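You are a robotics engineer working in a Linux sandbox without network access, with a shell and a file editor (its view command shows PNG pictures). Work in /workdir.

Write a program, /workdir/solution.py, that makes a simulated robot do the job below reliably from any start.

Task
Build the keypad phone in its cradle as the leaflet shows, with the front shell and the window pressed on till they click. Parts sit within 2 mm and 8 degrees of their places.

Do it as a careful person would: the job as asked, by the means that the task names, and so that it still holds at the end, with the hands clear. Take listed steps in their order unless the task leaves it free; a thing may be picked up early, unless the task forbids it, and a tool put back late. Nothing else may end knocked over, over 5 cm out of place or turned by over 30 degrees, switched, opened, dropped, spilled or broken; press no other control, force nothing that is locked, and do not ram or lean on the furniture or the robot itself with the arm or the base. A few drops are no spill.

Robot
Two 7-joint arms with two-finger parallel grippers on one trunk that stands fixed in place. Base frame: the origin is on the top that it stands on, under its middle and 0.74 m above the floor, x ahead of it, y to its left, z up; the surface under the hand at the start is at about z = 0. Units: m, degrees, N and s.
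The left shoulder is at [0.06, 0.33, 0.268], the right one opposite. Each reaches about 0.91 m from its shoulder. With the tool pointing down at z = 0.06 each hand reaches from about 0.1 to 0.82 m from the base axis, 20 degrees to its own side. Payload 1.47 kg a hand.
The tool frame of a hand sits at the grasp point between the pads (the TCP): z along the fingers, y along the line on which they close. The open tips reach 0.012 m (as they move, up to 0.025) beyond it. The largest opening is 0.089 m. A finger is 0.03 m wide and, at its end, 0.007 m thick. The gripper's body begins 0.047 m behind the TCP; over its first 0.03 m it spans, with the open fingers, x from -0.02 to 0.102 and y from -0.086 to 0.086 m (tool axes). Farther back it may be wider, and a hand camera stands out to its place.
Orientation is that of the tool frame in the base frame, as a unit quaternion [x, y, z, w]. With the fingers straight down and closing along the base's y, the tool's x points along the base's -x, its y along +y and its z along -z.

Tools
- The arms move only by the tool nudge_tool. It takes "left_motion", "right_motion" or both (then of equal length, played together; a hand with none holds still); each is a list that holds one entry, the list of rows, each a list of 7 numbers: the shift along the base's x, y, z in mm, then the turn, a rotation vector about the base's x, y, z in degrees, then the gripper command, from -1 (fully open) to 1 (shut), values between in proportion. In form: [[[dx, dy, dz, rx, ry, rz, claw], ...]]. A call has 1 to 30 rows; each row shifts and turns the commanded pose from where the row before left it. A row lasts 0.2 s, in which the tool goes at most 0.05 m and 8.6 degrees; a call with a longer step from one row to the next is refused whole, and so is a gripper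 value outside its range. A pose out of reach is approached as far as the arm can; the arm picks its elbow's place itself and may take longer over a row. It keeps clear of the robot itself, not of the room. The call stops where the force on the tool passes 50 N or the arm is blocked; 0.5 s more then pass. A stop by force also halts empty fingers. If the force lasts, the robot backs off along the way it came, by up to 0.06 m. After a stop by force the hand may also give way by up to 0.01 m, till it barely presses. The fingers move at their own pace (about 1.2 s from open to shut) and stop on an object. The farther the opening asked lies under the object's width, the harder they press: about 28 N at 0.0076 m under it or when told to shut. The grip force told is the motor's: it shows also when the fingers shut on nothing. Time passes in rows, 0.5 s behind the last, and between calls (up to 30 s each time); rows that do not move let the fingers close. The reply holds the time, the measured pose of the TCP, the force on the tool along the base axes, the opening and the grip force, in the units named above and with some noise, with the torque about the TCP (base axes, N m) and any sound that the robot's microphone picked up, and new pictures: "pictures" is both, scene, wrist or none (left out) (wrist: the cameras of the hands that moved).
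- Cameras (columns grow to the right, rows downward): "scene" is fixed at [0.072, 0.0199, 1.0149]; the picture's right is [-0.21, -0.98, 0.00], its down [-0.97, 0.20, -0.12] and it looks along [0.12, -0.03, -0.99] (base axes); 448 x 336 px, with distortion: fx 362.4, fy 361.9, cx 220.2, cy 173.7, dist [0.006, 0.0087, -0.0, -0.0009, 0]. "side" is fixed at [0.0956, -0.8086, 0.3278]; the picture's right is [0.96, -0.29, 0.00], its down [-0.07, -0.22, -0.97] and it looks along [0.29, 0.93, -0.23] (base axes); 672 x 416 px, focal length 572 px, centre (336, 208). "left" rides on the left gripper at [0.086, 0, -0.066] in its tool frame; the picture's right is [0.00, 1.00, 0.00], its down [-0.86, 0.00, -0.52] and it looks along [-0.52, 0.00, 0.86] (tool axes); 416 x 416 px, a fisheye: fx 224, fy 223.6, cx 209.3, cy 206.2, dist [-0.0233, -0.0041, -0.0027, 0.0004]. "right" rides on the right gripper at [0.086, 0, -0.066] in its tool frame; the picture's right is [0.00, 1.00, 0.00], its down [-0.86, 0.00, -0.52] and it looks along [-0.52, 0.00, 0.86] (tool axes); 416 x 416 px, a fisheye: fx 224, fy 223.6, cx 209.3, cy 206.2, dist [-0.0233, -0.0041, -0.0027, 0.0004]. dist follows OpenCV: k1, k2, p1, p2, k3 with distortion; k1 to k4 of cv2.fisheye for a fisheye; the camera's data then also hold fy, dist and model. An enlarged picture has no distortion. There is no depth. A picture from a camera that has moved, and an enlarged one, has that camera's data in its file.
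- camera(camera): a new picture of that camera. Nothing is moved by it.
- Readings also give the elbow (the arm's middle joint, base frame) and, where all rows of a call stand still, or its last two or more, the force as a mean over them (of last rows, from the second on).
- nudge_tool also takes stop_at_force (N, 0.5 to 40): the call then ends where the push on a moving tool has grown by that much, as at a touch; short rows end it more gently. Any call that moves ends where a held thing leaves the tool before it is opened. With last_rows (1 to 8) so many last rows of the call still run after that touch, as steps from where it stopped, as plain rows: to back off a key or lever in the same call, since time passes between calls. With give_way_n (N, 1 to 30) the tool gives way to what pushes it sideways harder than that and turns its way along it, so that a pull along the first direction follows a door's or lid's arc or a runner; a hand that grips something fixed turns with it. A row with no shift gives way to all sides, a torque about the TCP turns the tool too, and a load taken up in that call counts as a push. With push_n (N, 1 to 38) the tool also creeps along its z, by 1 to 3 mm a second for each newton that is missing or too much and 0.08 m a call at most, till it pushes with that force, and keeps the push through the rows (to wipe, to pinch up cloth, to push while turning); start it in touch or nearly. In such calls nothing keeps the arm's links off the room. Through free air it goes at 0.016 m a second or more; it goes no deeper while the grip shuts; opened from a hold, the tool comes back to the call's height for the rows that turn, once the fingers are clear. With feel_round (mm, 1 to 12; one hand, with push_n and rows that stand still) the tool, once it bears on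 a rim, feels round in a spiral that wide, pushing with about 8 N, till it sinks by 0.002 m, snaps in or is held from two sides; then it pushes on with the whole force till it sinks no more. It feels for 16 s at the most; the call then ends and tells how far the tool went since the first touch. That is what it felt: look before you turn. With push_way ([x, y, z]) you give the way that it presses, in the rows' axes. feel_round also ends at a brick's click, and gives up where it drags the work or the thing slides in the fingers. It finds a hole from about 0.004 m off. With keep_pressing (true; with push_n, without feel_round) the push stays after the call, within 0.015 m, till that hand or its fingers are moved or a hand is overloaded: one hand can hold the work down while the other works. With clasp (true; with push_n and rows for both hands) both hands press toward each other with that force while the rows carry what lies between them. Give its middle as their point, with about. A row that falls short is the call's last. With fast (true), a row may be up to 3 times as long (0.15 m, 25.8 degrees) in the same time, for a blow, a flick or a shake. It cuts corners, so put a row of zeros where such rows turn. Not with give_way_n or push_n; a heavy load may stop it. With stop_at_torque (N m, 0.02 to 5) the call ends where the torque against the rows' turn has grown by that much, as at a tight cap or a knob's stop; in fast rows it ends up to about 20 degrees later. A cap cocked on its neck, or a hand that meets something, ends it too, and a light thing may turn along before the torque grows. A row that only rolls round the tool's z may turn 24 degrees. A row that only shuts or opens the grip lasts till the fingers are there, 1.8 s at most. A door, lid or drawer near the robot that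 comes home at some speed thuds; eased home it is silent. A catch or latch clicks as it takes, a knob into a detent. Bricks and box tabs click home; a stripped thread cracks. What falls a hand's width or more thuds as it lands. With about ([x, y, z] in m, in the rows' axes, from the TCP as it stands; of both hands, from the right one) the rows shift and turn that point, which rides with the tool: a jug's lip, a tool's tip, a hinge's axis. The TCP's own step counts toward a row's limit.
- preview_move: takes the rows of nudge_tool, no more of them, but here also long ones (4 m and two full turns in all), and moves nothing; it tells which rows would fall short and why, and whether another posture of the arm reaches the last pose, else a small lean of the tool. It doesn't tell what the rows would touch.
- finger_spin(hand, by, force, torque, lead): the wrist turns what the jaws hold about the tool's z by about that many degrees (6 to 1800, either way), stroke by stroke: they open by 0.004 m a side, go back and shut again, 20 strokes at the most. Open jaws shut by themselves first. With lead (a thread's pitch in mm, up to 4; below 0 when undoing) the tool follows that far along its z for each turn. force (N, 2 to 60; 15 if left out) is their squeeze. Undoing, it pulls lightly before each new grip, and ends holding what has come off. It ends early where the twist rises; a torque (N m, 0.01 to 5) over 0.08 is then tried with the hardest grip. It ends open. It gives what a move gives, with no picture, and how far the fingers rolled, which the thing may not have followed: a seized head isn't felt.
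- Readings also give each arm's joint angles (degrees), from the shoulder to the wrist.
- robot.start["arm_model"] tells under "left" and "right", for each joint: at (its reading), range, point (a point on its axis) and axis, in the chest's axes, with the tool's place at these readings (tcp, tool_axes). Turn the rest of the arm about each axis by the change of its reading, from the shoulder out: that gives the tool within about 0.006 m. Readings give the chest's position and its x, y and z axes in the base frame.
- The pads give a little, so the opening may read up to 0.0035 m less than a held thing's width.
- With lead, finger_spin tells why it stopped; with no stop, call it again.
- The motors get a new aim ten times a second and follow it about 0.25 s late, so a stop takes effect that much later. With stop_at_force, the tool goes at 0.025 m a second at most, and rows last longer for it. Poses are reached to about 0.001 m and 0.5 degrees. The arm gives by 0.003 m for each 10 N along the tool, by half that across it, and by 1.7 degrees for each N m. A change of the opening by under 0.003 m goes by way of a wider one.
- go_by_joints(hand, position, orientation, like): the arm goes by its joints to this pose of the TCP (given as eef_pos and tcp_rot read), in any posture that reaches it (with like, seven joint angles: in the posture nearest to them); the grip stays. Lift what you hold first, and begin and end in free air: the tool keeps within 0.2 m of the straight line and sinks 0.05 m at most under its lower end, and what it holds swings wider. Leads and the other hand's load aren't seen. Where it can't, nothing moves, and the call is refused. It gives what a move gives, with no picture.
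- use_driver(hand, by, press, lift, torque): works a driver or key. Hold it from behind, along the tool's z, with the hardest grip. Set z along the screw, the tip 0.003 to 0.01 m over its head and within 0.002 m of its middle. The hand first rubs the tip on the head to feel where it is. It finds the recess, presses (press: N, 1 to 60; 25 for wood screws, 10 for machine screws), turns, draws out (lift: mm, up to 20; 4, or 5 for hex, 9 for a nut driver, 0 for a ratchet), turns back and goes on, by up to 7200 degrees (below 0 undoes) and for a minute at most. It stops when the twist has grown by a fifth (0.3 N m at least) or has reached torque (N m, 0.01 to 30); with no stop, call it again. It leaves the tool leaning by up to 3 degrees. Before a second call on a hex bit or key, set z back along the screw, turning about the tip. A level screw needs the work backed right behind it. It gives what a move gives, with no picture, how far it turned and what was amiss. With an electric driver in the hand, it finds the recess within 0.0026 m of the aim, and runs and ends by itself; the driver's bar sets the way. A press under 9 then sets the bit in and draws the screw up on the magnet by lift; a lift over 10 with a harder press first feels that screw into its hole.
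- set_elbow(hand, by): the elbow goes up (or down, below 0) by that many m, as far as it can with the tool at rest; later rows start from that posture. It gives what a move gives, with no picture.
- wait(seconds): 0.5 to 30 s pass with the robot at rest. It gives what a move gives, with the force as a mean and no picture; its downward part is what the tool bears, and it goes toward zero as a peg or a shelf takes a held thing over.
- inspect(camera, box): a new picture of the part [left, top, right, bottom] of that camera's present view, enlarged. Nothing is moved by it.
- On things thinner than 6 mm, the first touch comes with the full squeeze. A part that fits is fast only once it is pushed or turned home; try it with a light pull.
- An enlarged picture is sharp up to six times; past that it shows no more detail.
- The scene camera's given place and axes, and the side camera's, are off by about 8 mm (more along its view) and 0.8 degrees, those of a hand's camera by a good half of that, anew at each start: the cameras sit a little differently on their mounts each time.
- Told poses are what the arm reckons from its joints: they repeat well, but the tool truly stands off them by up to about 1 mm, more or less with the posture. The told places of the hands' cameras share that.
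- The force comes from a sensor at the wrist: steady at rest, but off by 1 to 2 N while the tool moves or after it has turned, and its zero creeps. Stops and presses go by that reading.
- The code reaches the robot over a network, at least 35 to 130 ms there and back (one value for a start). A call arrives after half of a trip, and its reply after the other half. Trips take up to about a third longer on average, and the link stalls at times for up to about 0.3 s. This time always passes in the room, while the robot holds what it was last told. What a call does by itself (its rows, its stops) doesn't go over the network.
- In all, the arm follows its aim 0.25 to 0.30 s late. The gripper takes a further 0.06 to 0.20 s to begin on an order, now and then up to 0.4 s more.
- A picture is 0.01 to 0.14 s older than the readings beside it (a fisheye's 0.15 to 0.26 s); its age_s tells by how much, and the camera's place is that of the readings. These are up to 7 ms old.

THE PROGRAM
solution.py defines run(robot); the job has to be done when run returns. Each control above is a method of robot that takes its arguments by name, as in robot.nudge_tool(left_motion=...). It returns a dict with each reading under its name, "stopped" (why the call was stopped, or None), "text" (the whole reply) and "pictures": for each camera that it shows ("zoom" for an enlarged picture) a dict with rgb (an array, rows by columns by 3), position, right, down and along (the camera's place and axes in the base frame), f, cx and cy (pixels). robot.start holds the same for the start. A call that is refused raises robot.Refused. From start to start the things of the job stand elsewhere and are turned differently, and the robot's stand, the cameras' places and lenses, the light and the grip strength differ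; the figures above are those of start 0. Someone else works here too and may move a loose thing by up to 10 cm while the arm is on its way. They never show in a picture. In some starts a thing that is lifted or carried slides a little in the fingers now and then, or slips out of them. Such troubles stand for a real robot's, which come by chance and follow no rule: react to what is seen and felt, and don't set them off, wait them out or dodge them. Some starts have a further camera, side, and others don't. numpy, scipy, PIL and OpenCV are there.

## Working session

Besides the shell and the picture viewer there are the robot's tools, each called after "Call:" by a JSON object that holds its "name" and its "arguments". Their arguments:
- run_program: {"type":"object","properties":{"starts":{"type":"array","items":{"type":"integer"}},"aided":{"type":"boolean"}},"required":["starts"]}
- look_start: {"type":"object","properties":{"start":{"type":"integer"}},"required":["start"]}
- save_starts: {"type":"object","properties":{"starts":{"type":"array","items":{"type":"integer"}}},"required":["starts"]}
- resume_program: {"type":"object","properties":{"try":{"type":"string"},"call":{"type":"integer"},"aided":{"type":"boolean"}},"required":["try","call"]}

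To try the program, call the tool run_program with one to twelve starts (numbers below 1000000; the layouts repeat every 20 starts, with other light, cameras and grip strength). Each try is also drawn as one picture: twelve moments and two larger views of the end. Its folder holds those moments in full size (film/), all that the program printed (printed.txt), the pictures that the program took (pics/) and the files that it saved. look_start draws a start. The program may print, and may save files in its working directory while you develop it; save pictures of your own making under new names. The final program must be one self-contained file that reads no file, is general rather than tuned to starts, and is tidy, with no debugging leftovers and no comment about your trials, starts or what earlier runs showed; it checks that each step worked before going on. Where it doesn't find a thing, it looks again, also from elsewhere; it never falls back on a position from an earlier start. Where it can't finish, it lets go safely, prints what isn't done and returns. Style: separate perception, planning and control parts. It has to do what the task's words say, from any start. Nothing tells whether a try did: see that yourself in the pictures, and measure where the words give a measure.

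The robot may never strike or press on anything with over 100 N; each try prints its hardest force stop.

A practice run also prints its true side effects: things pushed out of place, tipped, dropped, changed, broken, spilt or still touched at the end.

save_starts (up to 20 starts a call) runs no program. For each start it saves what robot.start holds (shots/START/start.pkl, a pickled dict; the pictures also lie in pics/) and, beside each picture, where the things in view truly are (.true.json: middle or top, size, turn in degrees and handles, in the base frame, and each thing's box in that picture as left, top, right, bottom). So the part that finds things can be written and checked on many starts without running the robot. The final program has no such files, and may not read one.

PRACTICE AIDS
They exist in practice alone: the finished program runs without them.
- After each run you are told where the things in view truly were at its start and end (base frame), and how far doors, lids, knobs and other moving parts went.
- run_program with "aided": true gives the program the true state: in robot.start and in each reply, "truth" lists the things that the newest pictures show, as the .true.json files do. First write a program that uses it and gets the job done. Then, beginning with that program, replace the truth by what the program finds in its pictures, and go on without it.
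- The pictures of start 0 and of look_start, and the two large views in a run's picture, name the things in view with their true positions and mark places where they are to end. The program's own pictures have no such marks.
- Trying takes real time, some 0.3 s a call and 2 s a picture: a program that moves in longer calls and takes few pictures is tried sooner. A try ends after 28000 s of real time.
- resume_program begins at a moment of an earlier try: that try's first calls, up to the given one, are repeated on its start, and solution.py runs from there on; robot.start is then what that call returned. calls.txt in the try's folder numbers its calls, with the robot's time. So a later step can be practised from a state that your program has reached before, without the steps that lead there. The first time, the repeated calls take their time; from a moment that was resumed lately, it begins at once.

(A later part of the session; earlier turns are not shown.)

```bash
cd /workdir; cat src/70_bench.py
```

```text
# --------------------------------------------------------------------------------------
# Control: looking round the bench, and keeping track of where everything is
# --------------------------------------------------------------------------------------

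BESIDE_THE_TRUNK = [np.array([100, y, 5]) for y in (200, -200)]


class Bench:
    """The two hands, and what their cameras have found."""

    def __init__(self, robot):
        chest = frame(1000 * np.array(robot.start["chest position"]), robot.start["chest axes"])
        arms = {side: Arm(robot.start["arm_model"][side], chest) for side in ("left", "right")}
        self.room = Room(list(arms.values()))
        self.hands = [Hand(robot, side, arm, self.room) for side, arm in arms.items()]
        self.active = None
        self.cradle = None                           # the back shell's rough pose
        self.lying = {}                              # what lies about, in the base frame
        self.disturbed = set()                       # what may no longer lie as it was laid out
        self.built = {BACK_SHELL: np.eye(4)}         # what sits in the phone, in the phone's frame

    def use(self, hand):
        """Makes way for the hand: only one is over the table at a time."""
        if self.active not in (None, hand):
            self.active.travel(self.room.parking(self.active.arm))
        self.active = hand
        return hand

    def things(self, hand, without=None):
        known = {**self.lying, **{model: hand.phone @ T for model, T in self.built.items()}}
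        return {model: T for model, T in known.items() if model is not without}

    def on_stands(self):
        return [model for model, stand in STANDS.items() if model in self.lying and stand in self.lying]

    def seat(self, hand, model, like=None):
        """The part's pose once it is built in; of those that look alike, the one turned most `like` a pose."""
        base, place = SEATS[model]
        seat = hand.phone @ self.built[base] @ pose(place)
        turns = 0 if like is None else round((yaw_of(like) - yaw_of(seat)) / model.symmetry)
        return seat @ turn(Z, turns * model.symmetry)

    def is_at_seat(self, hand, model, within):
        """Whether the part was last seen within so many mm sideways, and degrees, of its seat."""
        T = self.lying[model]
        off = inverse(self.seat(hand, model, like=T)) @ T
        return np.linalg.norm(off[:2, 3]) < within[0] and abs(yaw_of(off)) < within[1]

    def by_ease(self, point):
        """The hands, the one better placed for work at the point first."""
        def hardship(hand):
            poses = [flat(*point[:2], LOWEST_TRAVEL, yaw) @ FINGERS_DOWN for yaw in range(0, 360, 45)]
            return (sum(hand.posture(T, LOOK_OPENING) is None for T in poses) - 2.5 * (hand is self.active)
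                    + abs(np.linalg.norm(point[:2] - hand.arm.shoulder[:2]) - 420) / 100)
        return sorted(self.hands, key=hardship)

    def look(self, target, radius, hands=None, **how):
        """Takes the first of the hands that can to where it sees the target, and returns the view."""
        for hand in np.repeat(hands or self.by_ease(target), 3):
            goal = self.room.viewpoint(hand.arm, hand.tool, target, LOOK_OPENING, **how)
            with contextlib.suppress(Refusal):
                if goal is not None:
                    self.use(hand).travel(goal)
                    hand.withdraw()
                    return hand.view(target, radius)
        raise Mishap(f"no hand can get a look at {target.round()}")

    def clear_hands(self):
        for hand in self.hands:
            goal = self.room.parking(hand.arm)
            if not hand.swing(goal, hand.arm.joints_for(goal)):
                hand.creep(goal, hand.arm.joints_for(goal))

    def find_cradle(self):
        for x, y in itertools.product((290, 200), (0, 300, -300, 150, -150, 450)):
            view = self.look(np.array([x, y, CRADLE_SIZE[2]]), 240, distance=330, slant=5)
            score, rough = search(view, BACK_SHELL, view.target, 220)[0]
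            if score > 0.7:
                view = self.look(rough[:3, 3], 90, distance=180, slant=25)
                fits = [fit_shell(view, rough @ turn(Z, yaw)) for yaw in (0, 180)]
                T, support = best_fit([view], BACK_SHELL, fits, FREE, 0.5)
                if support > 0.5:
                    self.cradle = flat(*T[:2, 3], CRADLE_SIZE[2], yaw_of(T))
                    self.room.set_borders(self.cradle)
                    return
        raise Mishap("the cradle with the back shell is nowhere to be seen")

    def find_leaflet(self):
        for aside in (0, 200, -200):
            view = self.look(self.cradle[:3, 3] + (200, aside, 0), 340, distance=420, slant=10)
            score, T = leaflet_in(view, self.cradle)
            if score > 22:
                self.room.leaflet = T
                return
        raise Mishap("the leaflet is nowhere to be seen")

    def calibrate(self, hand):
        """Finds how the hand's camera sits, and where the back shell is as this arm reckons."""
        self.use(hand).set_opening(FULL_OPENING)
        goals = [self.cradle @ flat(0, 0, 58, yaw) @ FINGERS_DOWN @ pose(-ahead * X)
                 for yaw, ahead in ((0, 10), (90, 0), (90, 90), (180, 10), (270, 0), (270, 90))]
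        views, tools = [], []
        for goal in sorted((T for T in goals if hand.posture(T) is not None), key=lambda T: hand.posture(T)[6]):
            hand.travel(goal)
            views.append(hand.view(self.cradle[:3, 3], 68))
            tools.append(hand.tool)
        found = len(views) > 2 and calibrate(views, tools, hand.mount, self.cradle)
        if not found:
            self.cradle = self.cradle @ turn(Z, 180)
            raise Mishap("the views of the back shell do not agree")

        mount, phone = found
        hand.set_opening(4)
        middle = flat(*phone[:2, 3], CRADLE_SIZE[2], yaw_of(phone))
        floor = [middle @ flat(-15, 0, FLOOR + tip_reach(4), yaw) @ FINGERS_DOWN for yaw in (0, 180)]
        floor = max(floor, key=lambda T: -np.inf if hand.posture(T) is None else hand.posture(T)[6])
        hand.travel(hovering(floor))
        if hand.feel(moved(floor, 4 * Z), step=4) or not hand.feel(moved(floor, -4 * Z)):
            raise Mishap("the fingers did not meet the back shell where it was seen")
        height = hand.tool[2, 3] - tip_reach(4) - FLOOR
        hand.mount, hand.phone = moved(mount, Z * (phone[2, 3] - height)), flat(*phone[:2, 3], height, yaw_of(phone))
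        hand.rise()

    def stations(self):
        """Middles of areas that together cover the bench, the nearest to the hand first."""
        sides = (1, 0, -1) if self.active.side == "left" else (-1, 0, 1)
        return [np.array([300, self.cradle[1, 3] + side * 250, 5]) for side in sides]

    def scan(self, middle, slant=10):
        """One view of a wide area from high above, and enlargements of its pieces."""
        wide = self.look(middle, 240, distance=340, slant=slant)
        return [wide, *(self.active.view(middle + (x, y, 0), 100) for x in (-155, 0, 155) for y in (-130, 0, 130))]

    def candidates(self, model, views):
        """Poses at which the views may show the part, with their scores, the likeliest first."""
        views = [view for view in views if (view.radius > 150) == (model.radius > 35)]
        found = [sighting for view in views for sighting in sightings(view, model)]
        found += [speck for view in views if model.is_small for speck in specks(view)]
        found = [(score + self.credit(model, T), T) for score, T in found
                 if self.room.distance(T[None, :3, 3])[0] > 0 and abs(T[1, 3] - self.cradle[1, 3]) < 520 - model.radius]
        return sorted((sighting for sighting in found if sighting[0] > 0.38), key=score_of, reverse=True)

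    def credit(self, model, T):
        """What a sighting's place adds to its score."""
        last = self.lying.get(model) if model in self.disturbed else None
        if last is not None and np.linalg.norm(T[:2, 3] - last[:2, 3]) < 110:
            return 0.08 - 0.1 * self.is_taken(model, T)
        return -0.3 * self.is_taken(model, T)

    def is_taken(self, model, T):
        """Whether another thing of the same kind is known to lie at this place."""
        kind = PARTS_BOARDS if model in PARTS_BOARDS else [BACK_SHELL, *SEATS]
        return any(other.solids[0].distance(apply(inverse(place), T[:3, 3])) < 1
                   for other, place in self.things(self.active, without=model).items() if other in kind)

    def survey(self):
        """Notes roughly where the parts and the boards under them lie, going by the surest sightings first."""
        views = [view for middle in self.stations() for view in self.scan(middle)]
        plain = [two_toned(view) for view in views]
        for model in PARTS_BOARDS:
            for _, T in self.candidates(model, plain)[:1]:
                self.lying[model] = fit(plain, model, flat(*T[:2, 3], 0, yaw_of(T)), reach=8)
        found = [(score, model, T) for model in SEATS for score, T in self.candidates(model, views)]
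        for score, model, T in sorted(found, key=score_of, reverse=True):
            if model not in self.lying and not self.is_taken(model, T) and (score > 0.6 or model.is_small):
                self.lying[model] = T
                if model in STANDS:
                    self.lying[STANDS[model]] = flat(*T[:2, 3], 0, yaw_of(T))

    def look_closely(self, model, target, **how):
        return self.look(target, model.radius + 12, distance=65 + 1.3 * max(model.radius - 25, 0), **how)

    def measure(self, model, near):
        """Looks closely, from two sides if there is room, for the part near a pose.

        Returns the part, or the box that it looks like if it has toppled, with its pose; else None.
        """
        first = self.look_closely(model, apply(near, model.top), slant=-12)
        ways = [(glimpses, recognise)] + [(glimpses_toppled, recognise_toppled)] * (model in self.disturbed)
        for glance, recognition in ways:
            if glimpsed := glance(first, model, near[:3, 3]):
                views, (_, body, rough) = [first], glimpsed[0]
                with contextlib.suppress(Mishap):
                    middle = apply(rough, body.top)
                    views.append(self.look_closely(model, middle, hands=[self.active], earlier=[first], slant=33))
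                body, T = recognition(views, glimpsed) or (None, None)
                if body is model or body and stands_out(body, T, self.things(self.active, without=model)):
                    T = self.at_rest(views, model, body, T)
                    return body, T if body is model or body.symmetry == 180 else self.toward_print(model, body, T)
        return None

    def at_rest(self, views, model, body, T):
        """The pose T, made level and set on what lies under it if it is nearly level."""
        if tilt_of(T) > max(2.5, 55 / body.radius):
            return T
        T = fit(views, body, levelled(body, T), LEVEL, 0.5)
        if model in STANDS and model not in self.disturbed and abs(T[2, 3] - STANDS[model].size[2]) < 3:
            self.lying[STANDS[model]] = flat(*T[:2, 3], 0, yaw_of(T))
        return at_height(views[0], body, T, resting_height(body, T, self.things(self.active, without=model)))

    def toward_print(self, model, box, T):
        """The pose of a part on its side, turned so that its x points to where the part's top is."""
        view = self.look_closely(model, apply(T, box.top / 2), slant=45, along=T[:3, 0])
        T = T @ turn(Z, 180 * (apply(inverse(T), view.camera[:3, 3])[0] < 0))
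        return T @ turn(Z, 180 * (not shows_print(view, model, T @ toppled(model)[box])))

    def guesses(self, model, middles):
        """Where the part was last known, what new looks round there and at the middles turn up, and the phone."""
        if model in self.lying:
            yield self.lying[model]
            middles = [self.lying[model][:3, 3], *middles]
        for slant, aside in ((10, 0), (25, 45)):
            tried = []
            for middle in middles:
                enough = len(tried) + 3
                with contextlib.suppress(Mishap):
                    for _, T in self.candidates(model, self.scan(np.r_[middle[:2], 5] + aside * X, slant)):
                        if len(tried) < enough and all(np.linalg.norm(T[:2, 3] - place) > 10 for place in tried):
                            tried.append(T[:2, 3])
                            yield T
            if model in self.disturbed:
                for x, y in itertools.product(range(-72, 73, 24), (0, -25, 25)):
                    yield self.cradle @ pose((x, y, RIM))

    def locate(self, model, middles=None):
        """Finds and measures the part, wherever it has got to. Returns what it lies there as, or None."""
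        for box in toppled(model):
            if box in self.lying:
                self.lying[model] = self.lying.pop(box)
        for guess in self.guesses(model, middles or BESIDE_THE_TRUNK + self.stations()):
            with contextlib.suppress(Mishap):
                if found := self.measure(model, guess):
                    self.lying.pop(model, None)
                    body, self.lying[body] = found
                    self.disturbed.add(model)
                    return body
        self.lying.pop(model, None)
        return None

    def sight_seat(self, hand, model, T):
        """Corrects the hand's reckoning of the phone by a view of the part's seat, with the part at T."""
        base, place = SEATS[model]
        target = apply(hand.phone @ self.built[base], np.multiply(place, (0.7, 0, 1)))
        view = hand.view(target, max(model.radius + 8, 40))
        view.hide(apply(T, 1.03 * model.corners))
        for other in list(self.built)[list(self.built).index(base) + 1:]:
            view.hide(apply(hand.phone @ self.built[other], other.corners))
        seen, support = best_fit([view], base, [hand.phone @ self.built[base]], (1, 1, 0, 0, 0, 0.1), 1.2)
        if support > 0.35:
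            hand.phone = seen @ inverse(self.built[base])

    def confirm(self, hand, model, T):
        """The part's pose as the hand sees it from where it is, given that it lies close to T."""
        top = apply(T, model.top)
        view = hand.view(top, model.radius + 8)
        found = apply(search(view, model, top - model.top, 7)[0][1], model.top)
        shifts = [found - top, *(T[:3, :3] @ way * 1.5 for way in (0 * X, X, -X, Y, -Y))]
        seen, support = best_fit([view], model, [moved(T, shift) for shift in shifts], reach=1.2)
        if support < 0.4 or best_fit([view], model, [seen @ turn(Z, 180)], reach=1.2)[1] > support + 0.15:
            raise Mishap(f"the {model.name} is not where it was expected")
        return seen
```

```bash
cd /workdir; cat src/00_head.py src/10_geometry.py src/20_models.py src/25_catalogue.py
```

```text
"""Builds the keypad phone in its cradle, in the order of the leaflet."""

import contextlib
import copy
import functools
import heapq
import itertools
from dataclasses import dataclass

import cv2
import numpy as np
from scipy.spatial.transform import Rotation
# --------------------------------------------------------------------------------------
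# Geometry. Lengths are in mm, angles in degrees, poses are 4 x 4 matrices.
# --------------------------------------------------------------------------------------

X, Y, Z = np.eye(3)


def unit(v):
    return v / np.maximum(np.linalg.norm(v, axis=-1, keepdims=True), 1e-12)


def angle_between(a, b):
    return np.degrees(np.arccos(np.clip(unit(a) @ unit(b), -1, 1)))


def wrap(angle, period=360.0):
    return (angle + period / 2) % period - period / 2


def pose(position=(0, 0, 0), rotvec=(0, 0, 0)):
    T = np.eye(4)
    T[:3, :3] = cv2.Rodrigues(np.radians(np.asarray(rotvec, float)))[0]
    T[:3, 3] = position
    return T


def frame(position, axes):
    return pose(position, Rotation.from_matrix(np.transpose(axes)).as_rotvec(degrees=True))


def turn(axis, angle):
    return pose(rotvec=axis * angle)


def flat(x, y, z, yaw=0.0):
    return pose((x, y, z), Z * yaw)


def moved(T, shift):
    return pose(shift) @ T


def inverse(T):
    return np.linalg.inv(T)


def apply(T, points):
    return np.asarray(points, float) @ T[:3, :3].T + T[:3, 3]


def yaw_of(T):
    return np.degrees(np.arctan2(T[1, 0] - T[0, 1], T[0, 0] + T[1, 1]))


def tilt_of(T):
    return angle_between(T[:3, 2], Z)


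def difference(goal, now):
    """The shift and the rotation vector, in base axes, that take `now` to `goal`."""
    rotation = Rotation.from_matrix(goal[:3, :3] @ now[:3, :3].T)
    return np.r_[goal[:3, 3] - now[:3, 3], rotation.as_rotvec(degrees=True)]


def stepped(T, step):
    """The pose T after a shift and a turn about its own origin, both in base axes."""
    result = pose(rotvec=step[3:]) @ T
    result[:3, 3] = T[:3, 3] + step[:3]
    return result


def score_of(result):
    """The score that leads a tuple, as a key to sort by."""
    return result[0]


def grid(centre, half, step):
    """Points of a square about the centre, indexed by their steps along x and y."""
    ticks = np.arange(-round(half / step), round(half / step) + 1) * step
    return np.stack(np.meshgrid(ticks, ticks, indexing="ij"), axis=-1) + np.asarray(centre)[:2]


FINGERS_DOWN = turn(Y, 180)
# --------------------------------------------------------------------------------------
# What the things look like. Each is a set of rounded rectangles in its own frame, whose
# origin is the middle of its underside.
# --------------------------------------------------------------------------------------

# Colour contrasts by which the two sides of an edge differ.
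LIGHT, RED, YELLOW, GREEN = unit(np.array([[1, 1, 1], [1, -1, 0], [1, 0, -1], [-1, 1, 0]]))
DARK, ANY = -LIGHT, np.zeros(3)


def red_and_green(image):
    """The image with its reds and greens made to stand out."""
    return image + 4 * (image @ RED)[..., None] * RED


def edge_ways(image):
    """How the image's edges run. This still tells a glossy thing when it mirrors a lamp."""
    along_x, along_y = np.gradient(image, axis=(0, 1))
    slopes = along_x + 1j * along_y
    ways = np.sum(slopes ** 2, axis=2) / (np.sum(np.abs(slopes) ** 2, axis=2) + 150)
    return np.dstack([ways.real, ways.imag, np.zeros_like(ways.real)])


@dataclass
class Shape:
    """A print, a body or an opening.

    `profile` lists (widening, height) for the rims that may form its outline in a picture,
    the top one first. `cue` is how its inside differs from its outside; with none, its
    outline is not used. `keep` selects the stretches of the outline that exist.
    """
    centre: tuple
    size: tuple
    radius: float
    profile: list
    colour: tuple = None
    cue: np.ndarray = None
    opening: bool = False
    keep: object = None

    def distance(self, points):
        """How far the points lie outside the shape, seen from above."""
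        d = np.abs(points[..., :2] - self.centre) - np.array(self.size) / 2 + self.radius
        return np.linalg.norm(np.maximum(d, 0), axis=-1) + np.minimum(d.max(-1), 0) - self.radius

    def outline(self, spacing):
        """Points along the outline and the outward normals there."""
        core = np.array(self.size) / 2 - self.radius
        points, normals = [], []
        for side in range(4):
            angle = side * np.pi / 2
            normal = np.round([np.cos(angle), np.sin(angle)])
            along = np.array([-normal[1], normal[0]])
            half = core[1 - side % 2] - (0.35 if self.radius < 0.5 else 0)
            count = int(np.ceil(2 * half / spacing))
            for k in range(count):
                points.append(normal * (core + self.radius) + along * half * ((2 * k + 1) / count - 1))
                normals.append(normal)
            count = int(np.ceil(self.radius * np.pi / 2 / spacing)) if self.radius >= 1.4 else 0
            for arc in angle + (np.arange(count) + 0.5) / max(count, 1) * np.pi / 2:
                normals.append(np.array([np.cos(arc), np.sin(arc)]))
                points.append((normal + along) * core + normals[-1] * self.radius)
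        points, normals = np.array(points) + self.centre, np.array(normals)
        kept = self.keep(*points.T) if self.keep else slice(None)
        return points[kept], normals[kept]


class Model:
    """A thing's size and looks, with its edges and colours laid out as sample points.

    `solids` is what fingers coming from above can meet of it, where that is not just a box.
    `features` makes of an image what the thing is best told by.
    """

    def __init__(self, name, size, shapes, symmetry=360, solids=(), features=np.asarray):
        self.name, self.size, self.shapes, self.symmetry = name, np.array(size, float), shapes, symmetry
        self.features = features
        self.radius = np.hypot(*self.size[:2]) / 2
        self.is_small = self.radius < 15
        self.top = Z * self.size[2]
        self.corners = np.array(list(itertools.product((-0.5, 0.5), (-0.5, 0.5), (0, 1)))) * self.size
        self.solids = solids or [Shape((0, 0), size[:2], 1, at(size[2]))]

        rims, normals, cues = [], [], []
        for shape in (s for s in shapes if s.cue is not None):
            points, outward = shape.outline(max(0.5, np.sqrt(self.radius) / 5))
            profile = (shape.profile * 2)[:2]
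            rims.append(np.stack([np.c_[points + outward * wider, np.full(len(points), z)]
                                  for wider, z in profile], axis=1))
            sign = -1 if shape.opening else 1
            normals.append(np.c_[sign * outward, np.zeros(len(points))])
            cues.append(np.tile(sign * shape.cue, (len(points), 1)))
        self.rims, self.normals, self.cues = map(np.concatenate, (rims, normals, cues))

        spots = grid((0, 0), self.radius, self.radius / 20).reshape(-1, 2)
        spots = spots[shapes[0].distance(spots) < 0]
        self.spots, self.tints = np.c_[spots, np.full(len(spots), size[2])], self.paint(spots, self.radius / 20)

    def paint(self, points, blur):
        """The thing's colours at these points of its top."""
        colours = np.zeros((*points.shape[:-1], 3)) + self.shapes[0].colour
        for shape in (s for s in self.shapes if s.colour):
            cover = np.clip(0.5 - shape.distance(points) / blur, 0, 1)[..., None]
            colours += cover * (shape.colour - colours)
        return colours


def at(*heights):
    """The profile of a shape with upright sides."""
    return [(0, z) for z in heights]


CREAM, MAROON, CHARCOAL, GOLD = (165, 160, 147), (100, 45, 56), (48, 46, 45), (180, 138, 48)
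TABLE = (100, 110, 111)
GREY_ON_MAROON = unit(np.array([-0.3, 1, 0.3]))

CRADLE_SIZE = (156, 72, 12)
LEAFLET_SIZE, LEAFLET_SLOPE = (323, 420), 55
FLOOR, RIBS, RIM, POSTS, PINS = 1.45, 3.45, 3.95, 7.35, 11.6      # heights in the back shell
POST_PLACES = [(x, y) for x in (-50.3, 50.3) for y in (-16.85, 16.85)]
SHELL_POCKETS = [((44, -7.5), (13, 6.4)), ((44, 7.5), (9, 9)), ((24, 0), (14, 22)),
                 ((-49.5, 0), (7, 22)), ((-15, 0), (53, 34))]
BOARD_POCKETS = [((48.7, 0), (6, 14)), ((21.55, 0), (41, 35)), ((-25, 0), (43, 37))]


def ribs(pockets, wider, profile, cue):
    """The ribs round pockets; those of the long pockets leave the middle of each side open."""
    return [Shape(centre, np.add(size, wider), 0, profile, cue=cue,
                  keep=(lambda x, y, middle=centre[0]: abs(x - middle) > 14) if size[0] > 30 else None)
            for centre, size in pockets]


def walls(centre, inside, thickness, height):
    """Four straight walls round a rectangle."""
    outside = np.add(inside, 2 * thickness)
    return [Shape(centre + side * axis * (outside - thickness) / 2, np.where(axis, thickness, outside), 0, at(height))
            for axis in np.eye(2) for side in (-1, 1)]


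BACK_SHELL = Model("back shell", (112, 47, RIM), [
    Shape((0, 0), (150, 66), 2, at(0), CREAM),
    Shape((0, 0), (112.3, 47.15), 6.2, at(RIM), MAROON, RED),
    Shape((0, 0), (109.6, 44.45), 4.9, at(RIM), cue=-RED),
    *ribs(SHELL_POCKETS, 3.3, at(RIBS), GREY_ON_MAROON),
    *[Shape(place, (4.7, 4.7), 2.35, at(POSTS), cue=LIGHT) for place in POST_PLACES]],
    solids=[Shape((0, 0), CRADLE_SIZE[:2], 1, at(0)), Shape((0, 0), (112, 47), 6, at(FLOOR)),
            *walls((0, 0), (109.6, 44.4), 5.5, RIM),
            *[wall for centre, size in SHELL_POCKETS for wall in walls(centre, size, 1.65, RIBS)],
            *[Shape(place, (4.7, 4.7), 2.35, at(POSTS + 1)) for place in POST_PLACES],
            *[Shape(place, (2.6, 2.6), 1.3, at(PINS)) for place in POST_PLACES if place[1] > 0]])

SHELL_OUTLINE = Model("back shell", BACK_SHELL.size, BACK_SHELL.shapes[:2])

MOTOR = Model("vibration motor", (13, 6.4, 5), [
    Shape((0, 0), (13, 6.4), 1.2, at(5, 0), (35, 65, 105), -X),
    Shape((0, 0), (6.95, 3.55), 0, at(5), (140, 140, 132), X)], symmetry=180)

CAMERA = Model("camera module", (9, 9, 5), [
    Shape((0, 0), (9, 9), 1.2, at(5), (120, 118, 112)),
    Shape((0, 0), (8, 8), 0.6, at(5), (160, 96, 32), YELLOW),
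    Shape((0, 0), (4.05, 4.05), 0, at(5), CHARCOAL, -X)], symmetry=90)

LOUDSPEAKER = Model("loudspeaker", (14, 22, 5), [
    Shape((0, 0), (14.05, 22.05), 2.2, at(4.7, 0), CHARCOAL, DARK),
    Shape((0, 0), (9.65, 16.8), 4.3, at(5), (145, 141, 133), LIGHT),
    Shape((0, 0), (5.75, 11.6), 2.8, at(5), (97, 95, 91), DARK)], symmetry=180)

ANTENNA = Model("antenna block", (7, 22, 5), [
    Shape((0, 0), (6.9, 21.9), 1.2, at(5), (165, 160, 147), LIGHT),
    *[Shape((0, 4 * k), (5, 1.6), 0, at(5), GOLD, YELLOW) for k in range(-2, 3)]], symmetry=180)

BATTERY = Model("battery", (53, 34, 5), [
    Shape((0, 0), (52.8, 33.8), 1.6, at(5), (160, 157, 147), LIGHT),
    Shape((-11, 10.5), (24, 4.5), 0, at(5), (100, 104, 108)),
    Shape((-7.5, 0), (31, 3), 0, at(5), (110, 108, 102)),
    Shape((22.4, 0), (6.8, 32.7), 0, at(5), (35, 35, 35), DARK),
    *[Shape((23.2, -4.5 * k), (4.5, 3.2), 0, at(5), (150, 118, 45), X) for k in range(3)]])

MAIN_BOARD = Model("main board", (106, 42, 1), [
    Shape((0, 0), (106, 41.9), 0, at(1, 0), (48, 80, 56), DARK),
    *[Shape((-41.6 + 7 * i, 11.5 * j), (4.6, 4.6), 2.3, at(1.1), GOLD, X) for i in range(5) for j in (-1, 0, 1)],
    *ribs(BOARD_POCKETS, 2.7, at(2.5, 1), X),
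    *[Shape((x, 16.85), (3.2, 3.2), 1.6, at(1), cue=-GREEN) for x in (-50.25, 50.25)]],
    solids=[Shape((0, 0), (106, 42), 0, at(1)), Shape((0, 0), (106, 40), 0, at(2.5))])

EARPIECE = Model("earpiece", (6, 14, 4), [
    Shape((0, 0), (6, 14.05), 1.55, at(4, 0), (160, 118, 38), YELLOW),
    Shape((0, 0), (2.7, 9.15), 0, at(4), CHARCOAL, -X)], symmetry=180)

DISPLAY = Model("display", (41, 35, 4), [
    Shape((0, 0), (48, 42), 0, at(0), TABLE),
    Shape((0, 0), (40.7, 34.85), 0, at(4), (180, 176, 166), LIGHT),
    Shape((2, 0), (34.55, 31.55), 0, at(4), (40, 47, 50), DARK),
    Shape((-18.3, 0), (3.6, 21), 0, at(4), (185, 115, 30), -Z)], features=edge_ways)

KEY_MAT = Model("key mat", (39, 33, 7), [
    Shape((0, 0), (55, 49), 3, at(0), (125, 125, 118)),
    Shape((0, 0), (43, 37), 3, at(2), (100, 98, 92)),
    Shape((0, 0), (39, 33), 2.1, at(7, 2.15), (75, 73, 70), DARK),
    Shape((12.7, 0), (11.85, 11), 0, at(7), (150, 144, 132), LIGHT),
    Shape((12.7, 0), (5.25, 5.25), 0, at(7), (62, 60, 57), DARK),
    Shape((9.4, 11.15), (5.55, 9.4), 0, at(7), (80, 142, 84), Y),
    Shape((9.4, -11.15), (5.55, 9.4), 0, at(7), (155, 58, 50), X)],
    solids=[Shape((0, 0), (43, 37), 3, at(2)), Shape((0, 0), (39, 33), 2, at(7))], features=red_and_green)

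FRONT_SHELL = Model("front shell", (112, 47, 10.2), [
    Shape((0, 0), (128, 63), 14, at(0), (125, 125, 118)),
    Shape((0, 0), (112, 46.85), 6.3, at(10.2, 0), (52, 49, 47), DARK),
    Shape((-25, 0), (40.9, 34.8), 0, at(10.2, 8.9), (95, 92, 84), ANY, opening=True),
    Shape((23.3, 0), (35.7, 32), 0, at(10.2, 8.9), (92, 89, 82), ANY, opening=True),
    Shape((22.1, 0), (47.15, 41.15), 0, at(11.5, 10.2), cue=RED),
    Shape((49.9, 0), (1.9, 12.3), 0, at(10.2), (160, 157, 150), LIGHT)],
    solids=[Shape((0, 0), (112, 47), 6, at(10.2)), Shape((22.1, 0), (47.2, 41.2), 0, at(11.5))])

WINDOW = Model("display window", (44, 38, 2), [
    Shape((0, 0), (51, 45), 3, at(0), TABLE),
    Shape((0, 0), (44.1, 38.1), 3, at(2), (170, 167, 160), ANY),
    Shape((0, 0), (39.15, 33.15), 0, at(2), (98, 104, 99), ANY)], symmetry=180, features=edge_ways)

PARTS_BOARDS = [Model("parts board", (170, length, 5), [
    Shape((0, 0), (200, length + 30), 6, at(0), TABLE),
    Shape((0, 0), (170, length), 6, at(5), CREAM, YELLOW)], symmetry=180) for length in (170, 190)]

# The blocks on which the flat parts are laid out.
STANDS = {model: Model("stand", (*model.size[:2] - 14, 12), [Shape((0, 0), model.size[:2] - 14, 0, at(12), TABLE, ANY)])
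          for model in (MAIN_BOARD, DISPLAY, KEY_MAT, WINDOW)}

# The leaflet's steps in their order: each part, what it goes onto, and its place there.
SEATS = {MOTOR: (BACK_SHELL, (44, -7.5, FLOOR)),
         CAMERA: (BACK_SHELL, (44, 7.5, FLOOR)),
         LOUDSPEAKER: (BACK_SHELL, (24, 0, FLOOR)),
         ANTENNA: (BACK_SHELL, (-49.5, 0, FLOOR)),
         BATTERY: (BACK_SHELL, (-15, 0, FLOOR)),
         MAIN_BOARD: (BACK_SHELL, (0, 0, POSTS)),
         EARPIECE: (MAIN_BOARD, (48.7, 0, 1)),
         DISPLAY: (MAIN_BOARD, (21.55, 0, 1)),
         KEY_MAT: (MAIN_BOARD, (-25, 0, 1)),
         FRONT_SHELL: (BACK_SHELL, (0, 0, RIM)),
         WINDOW: (FRONT_SHELL, (22.1, 0, 10.8))}
CLICKING = (FRONT_SHELL, WINDOW)


@functools.cache
def toppled(model):
    """The plain boxes that a small part looks like upside down or on a side, with the part's pose in each.

    A box is set right by rolling it about its y; on a side, it has the part's top toward its x.
    """
    boxes, lengthwise = {}, 90 * (model.size[0] > model.size[1])
    for roll, yaw in ((180, 0), (90, 0), (90, 90)):
        if model.is_small and yaw < model.symmetry:
            T = turn(Y, roll) @ turn(Z, lengthwise + yaw)
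            size = np.abs(apply(T, model.size))
            radius = model.shapes[0].radius if roll == 180 else 0.7
            shapes = [Shape((0, 0), size[:2] - 0.2, radius, profile, model.shapes[0].colour, ANY)
                      for profile in (at(size[2] - 0.1), at(size[2] - 0.1, 0.1))]
            box = Model(model.name, size, shapes, symmetry=180 if roll == 180 else 360)
            boxes[box] = moved(T, box.top / 2 - apply(T, model.top / 2))
    return boxes
```

```bash
cd /workdir; cat src/55_grasps.py; cat dev/planall.py
```

```text
# --------------------------------------------------------------------------------------
# Planning: grasps
# --------------------------------------------------------------------------------------

ROOM_TO_PICK, ROOM_TO_RELEASE = 6, 4        # how much wider than a part the fingers open
BITE = 4.2                                  # how far below a part's top the fingertips should reach
CLEARANCE = 0.6                             # of opening fingers over the phone, which they would drag along
COST_OF_REGRASP = 10                        # of setting a part aside first, to take it anew


class Relief:
    """The height of everything near a place, widened by a margin."""

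    HALF, STEP = 80, 0.5

    def __init__(self, centre, things, margin):
        points = grid(centre, self.HALF, self.STEP)
        self.corner, self.heights = points[0, 0], np.zeros(points.shape[:2])
        for model, T in things.items():
            if np.linalg.norm(T[:2, 3] - centre[:2]) < model.radius + 1.5 * self.HALF:
                for solid in model.solids:
                    top = T @ pose(Z * solid.profile[0][1])
                    local = (points - top[:2, 3]) @ np.linalg.pinv(top[:2, :2]).T
                    heights = np.where(solid.distance(local) < margin, local @ top[2, :2] + top[2, 3], 0)
                    self.heights = np.maximum(self.heights, heights)

    def under(self, points):
        index = np.clip(np.round((points[:, :2] - self.corner) / self.STEP).astype(int), 0, len(self.heights) - 1)
        return self.heights[index[:, 0], index[:, 1]]

    def headroom(self, points):
        """How far the points can sink before one of them touches."""
        return np.min(points[:, 2] - self.under(points))


def finger_sweep(shut, opening):
    """Points on the fingers' ends and edges, in the tool's frame, between two openings."""
    half = FINGER_WIDTH / 2
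    outline = [(x, 0) for x in np.linspace(-half, half, 31)]
    outline += itertools.product((-half, half), np.arange(1.5, 25, 1.5))
    outline += [(x, 7) for x in np.linspace(-half, half, 11)]
    return np.array([(x, side * y, tip_reach(shut) - back) for x, back in outline for side in (-1, 1)
                     for y in np.linspace(shut / 2, opening / 2 + (6.5 if back < 7 else 12), 9)])


@dataclass
class Grasp:
    """A way to take a part: the tool's pose in the part's frame, the openings before and after,
    and how far the fingertips reach below the part's top.

    With a `seat_yaw` it can also set the part into its seat, turned so, from `drop` above it.
    With a `roll` the hand leans over by that much to lay the part down on another face.
    Where it `is_low`, the hand lies close over the table, and the part has to go onto something raised.
    """
    tool: np.ndarray
    opening: float
    width: float
    bite: float
    cost: float
    seat_yaw: float = None
    drop: float = 0.0
    roll: float = 0.0
    is_low: bool = False


def pinches(model, T, step):
    """Frames between the highest points that fingers could pinch of the part, with y the line of
    closing, every `step` degrees. With each: the part's span along that line, its width once the
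    fingers have squared it, and how askew it lies to them."""
    for heading in range(0, 360, step if model.radius < 35 else 90):
        width, askew = model.size[1 - round(heading / 90) % 2], abs(wrap(heading, 90))
        if askew == 0:
            yield T @ pose(model.top, Z * heading), width, width, 0
        if askew + tilt_of(T) > 3:
            level = flat(*apply(T, model.top), yaw_of(T) + heading)
            _, across, heights = apply(inverse(level) @ T, model.corners).T
            low, high = across.min(), across.max()
            height = min(0, heights[across < low + 0.8].max(), heights[across > high - 0.8].max())
            yield level @ pose((0, (low + high) / 2, height)), high - low, min(width, high - low), askew + 1


def grasps(model, T, others, seat, step, margin):
    """The ways to take the part that lies at T among `others`, and to bring it to its seat if one is given."""
    here = Relief(T[:3, 3], others, margin)
    there = Relief(seat[:3, 3], others, 0.8) if seat is not None and tilt_of(T) < 0.1 else None
    deep, shallow, to_part = max(BITE, model.size[2] / 2), min(BITE, model.size[2] + 2.7), inverse(T)
    for middle, span, width, askew in (pinch for pinch in pinches(model, T, step) if pinch[1] < 70):
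        opening = span + ROOM_TO_PICK
        closing, releasing = finger_sweep(width, opening), finger_sweep(width, width + ROOM_TO_RELEASE)
        for pitch in (0, 8, -8, 15, -15, 22, -22, 32, 45):
            seat_yaws = range(0, 360, model.symmetry) if there and askew == 0 and abs(pitch) < 20 else ()
            choices = {seat_yaw: [] for seat_yaw in (None, *seat_yaws)}
            for offset in np.r_[0, np.outer((-1, 1), (2, 4, 6, 8, 9, 10, 11, 12, 13)).ravel()]:
                tool = middle @ FINGERS_DOWN @ turn(Y, pitch) @ pose((offset, 0, -tip_reach(width)))
                depth = min(deep, here.headroom(apply(tool, closing)) - 0.3)
                for seat_yaw in choices if depth > 0.3 else ():
                    bite, drop, cost = depth, 0, COST_OF_REGRASP
                    if seat_yaw is not None:
                        free = there.headroom(apply(seat @ turn(Z, seat_yaw) @ to_part @ tool, releasing)) - CLEARANCE
                        bite = min(depth, max(free, shallow))
                        drop = max(bite - free, 0)
                        cost = drop + 2 * max(drop - 3.6, 0)
                    cost += ((offset / 9) ** 2 + angle_between(tool[:3, 2], -Z) / 10 + askew / 10 + 4 * (askew > 32)
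                             + 0.5 * (width > min(model.size[:2])) + deep - bite + 6 * max(3.7 - bite, 0))
                    choices[seat_yaw].append(Grasp(to_part @ moved(tool, -Z * bite), opening, width, bite,
                                                   cost, seat_yaw, drop))
            yield from (min(found, key=lambda grasp: grasp.cost) for found in choices.values() if found)


def corner_grasps(model, T, others):
    """Grasps for a part too thin for the bevelled fingertips: the hand lies low, and the fingers' corners nip it."""
    here, rib = Relief(T[:3, 3], others, 1.2), -4.5 * (model is MAIN_BOARD)
    for heading, pitch in itertools.product(range(0, 360, 90), (46, 52, 58, 64)):
        width = model.size[1 - heading // 90 % 2]
        tool = flat(rib, 0, 0.3, heading) @ FINGERS_DOWN @ pose(2 * X, pitch * Y)
        tool, opening = tool @ pose((FINGER_WIDTH / 2, 0, -tip_reach(width))), width + ROOM_TO_PICK
        if width < 70 and 0 < here.headroom(apply(T @ tool, finger_sweep(width, opening))):
            yield Grasp(tool, opening, width, model.size[2], COST_OF_REGRASP + 4 + abs(pitch - 60) / 10, is_low=True)


def rolling_grasps(box, T, others):
    """Grasps with a toppled part at the very corner of the fingers, which can then tip it over."""
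    (thickness, width, height), here = box.size, Relief(T[:3, 3], others, 1.2)
    roll, opening = np.clip(np.degrees(np.arctan2(thickness, height)) + 10, 60, 73), width + ROOM_TO_PICK
    for yaw in range(0, 360, box.symmetry):
        tool = levelled(box, T) @ flat(0, 0, height, yaw + 180) @ FINGERS_DOWN
        tool = tool @ pose((FINGER_WIDTH / 2 - 5.5 + thickness / 2, 0, -tip_reach(width)))
        bite = min(here.headroom(apply(tool, finger_sweep(width, opening))) - 0.4, height - 0.4, 8)
        if tilt_of(T) < 10 and bite > 3.4:
            yield Grasp(inverse(T) @ moved(tool, -bite * Z), opening, width, bite, 0, roll=roll)


def touching_opening(model):
    """How far apart the fingertips are when they lie on the part."""
    return 37 if model is FRONT_SHELL else max(min(model.size[:2]) - 18, 0.6)


def touching(model, T, tool):
    """The tool's pose straight above or below the one given at which the fingertips lie on the part."""
    tips = finger_sweep(*[touching_opening(model)] * 2)
    return moved(tool, -Z * Relief(T[:3, 3], {model: T}, 0).headroom(apply(tool, tips)))


def pressing_poses(model, T, others):
    """Poses of the tool at which its fingertips lie on the part alone, with how far off its middle."""
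    around, tips = Relief(T[:3, 3], others, 1.3), finger_sweep(*[touching_opening(model)] * 2)
    places = sorted((np.hypot(x, 3 * y), x, y) for x in range(-12, 13, 2) for y in range(-4, 5, 2))
    for heading in (0, 180, 90, 270):
        middle = touching(model, T, flat(*apply(T, model.top), yaw_of(T) + heading) @ FINGERS_DOWN)
        for aside, x, y in places:
            if around.headroom(apply(middle @ pose((x, y, 0)), tips)) > -0.2:
                yield aside, middle @ pose((x, y, 0))
                break


def resting_height(model, T, others):
    """The height of what a level part, seen at about the pose T, lies on."""
    relief = Relief(T[:3, 3], others, 0)
    heights = relief.under(grid(T[:3, 3], min(model.size[:2]) / 2, 1).reshape(-1, 2))
    nearest = heights[np.argmin(np.abs(heights - T[2, 3]))]
    return nearest if T[2, 3] - nearest < 5 else T[2, 3]


def stands_out(model, T, others):
    """Whether a thing at the pose T has its top above the others, and so is no piece of one of them."""
    top = apply(T, model.spots)
    return np.median(top[:, 2] - Relief(T[:3, 3], others, 0).under(top)) > 2.3


def has_room_for_hand(tool, opening, things, room):
    """Whether the gripper's body and the wrist, low over the table, keep clear of all that lies about."""
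    spheres = hand_spheres(opening)[[2, 5, 8, 9, 10, 11]]
    centres = apply(tool, spheres[:, :3])
    gaps = [prism_distance(apply(inverse(T), centres), solid.centre, solid.size, 0, -20, solid.profile[0][1])
            for model, T in things.items() for solid in model.solids]
    return np.all(np.min([room.distance(centres), *gaps], axis=0) > spheres[:, 3])


def way_into_the_open(model, T, others, room):
    """The shift that takes a part farthest from all that stands higher than its lowest corner."""
    footprint, lowest = apply(T, model.spots[::7]), apply(T, model.corners)[:, 2].min()

    def crowding(way):
        points = (footprint + np.linspace(way / 5, way, 5)[:, None]).reshape(-1, 3)
        gaps = [other.solids[0].distance(apply(inverse(place), points))
                for other, place in others.items() if place[2, 3] + other.size[2] > lowest + 2]
        return np.sum(np.maximum(30 - np.array([room.distance(points) - 90, *gaps]), 0) ** 2)

    return min(((20 + 0.6 * model.radius) * turn(Z, yaw)[:3, 0] for yaw in range(0, 360, 20)), key=crowding)


def free_places(model, things, room, near):
    """Places on the bare table with room all round for the part, the nearest and most open first."""
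    points = grid(near, 300, 20).reshape(-1, 2)
    points = np.c_[points, np.zeros(len(points))]
    gaps = [room.distance(points) - 60]
    gaps += [solid.distance(apply(inverse(T), points)) for other, T in things.items() for solid in other.solids]
    shortfall = model.radius + 25 - np.min(gaps, axis=0)
    costs = np.linalg.norm(points - near, axis=1) + 20 * np.maximum(shortfall, 0) + 4 * np.maximum(70 - gaps[0], 0)
    order = np.argsort(costs)
    return points[order[shortfall[order] < 18]]
exec(open('/workdir/dev/lib.py').read())
class R:
    Refused=Exception
def mk(s):
    r=R();r.start=pickle.load(open(f'/workdir/shots/{s}/start.pkl','rb'));b=Builder(r);B=b.bench;t=truth_of(s);L=layout(s)
    B.room.leaflet=true_leaflet(s);B.cradle=t[BACK_SHELL];B.room.set_borders(B.cradle)
    for h in B.hands: h.phone=B.cradle
    B.active=B.hands[0]
    for m,T in t.items():
        if m is not BACK_SHELL: B.lying[m]=T
        if m in STANDS: B.lying[STANDS[m]]=flat(*T[:2,3],0,yaw_of(T))
    for m,k in zip(PARTS_BOARDS,('parts board L','parts board R')):
        if k in L: B.lying[m]=flat(*np.array(L[k]['centre'][:2])*1000,0,L[k]['yaw'])
    return b
if __name__=='__main__':
  for s in map(int,sys.argv[1:]):
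    b=mk(s);B=b.bench;out=[];t0=time.time()
    for m in SEATS:
        if m in B.lying:
            T=B.lying[m];vs=''
            for h in B.by_ease(T[:3,3]):
                g=B.room.viewpoint(h.arm,h.tool,T[:3,3]+m.top,60,slant=-12)
                if g is not None:
                    v=R();v.camera=g@pose(CAMERA_ON_TOOL);g2=B.room.viewpoint(h.arm,g,T[:3,3]+m.top,60,earlier=[v],slant=33)
                    vs=h.side[0]+('1' if g2 is None else '');break
            try: h,g=b.plan(m,B.seat(B.active,m));out.append('%s %s>%s w%.0f b%.1f d%.1f o%.0f p%.0f%s'%(m.name[:3],vs or 'NOVIEW',h.side[0],g.width,g.bite,g.drop,apply(inverse(g.tool),m.top)[0],180-tilt_of(g.tool),' ASIDE'*(g.seat_yaw is None)))
            except AttributeError as e: out.append(m.name+' NO GRASP')
            B.lying.pop(m)
        b.pressing_pose(B.by_ease(B.cradle[:3,3])[0],m,B.seat(B.active,m))
        B.built[m]=inverse(B.cradle)@B.seat(B.active,m)
    print(s,round(time.time()-t0),' | '.join(out),flush=True)
```

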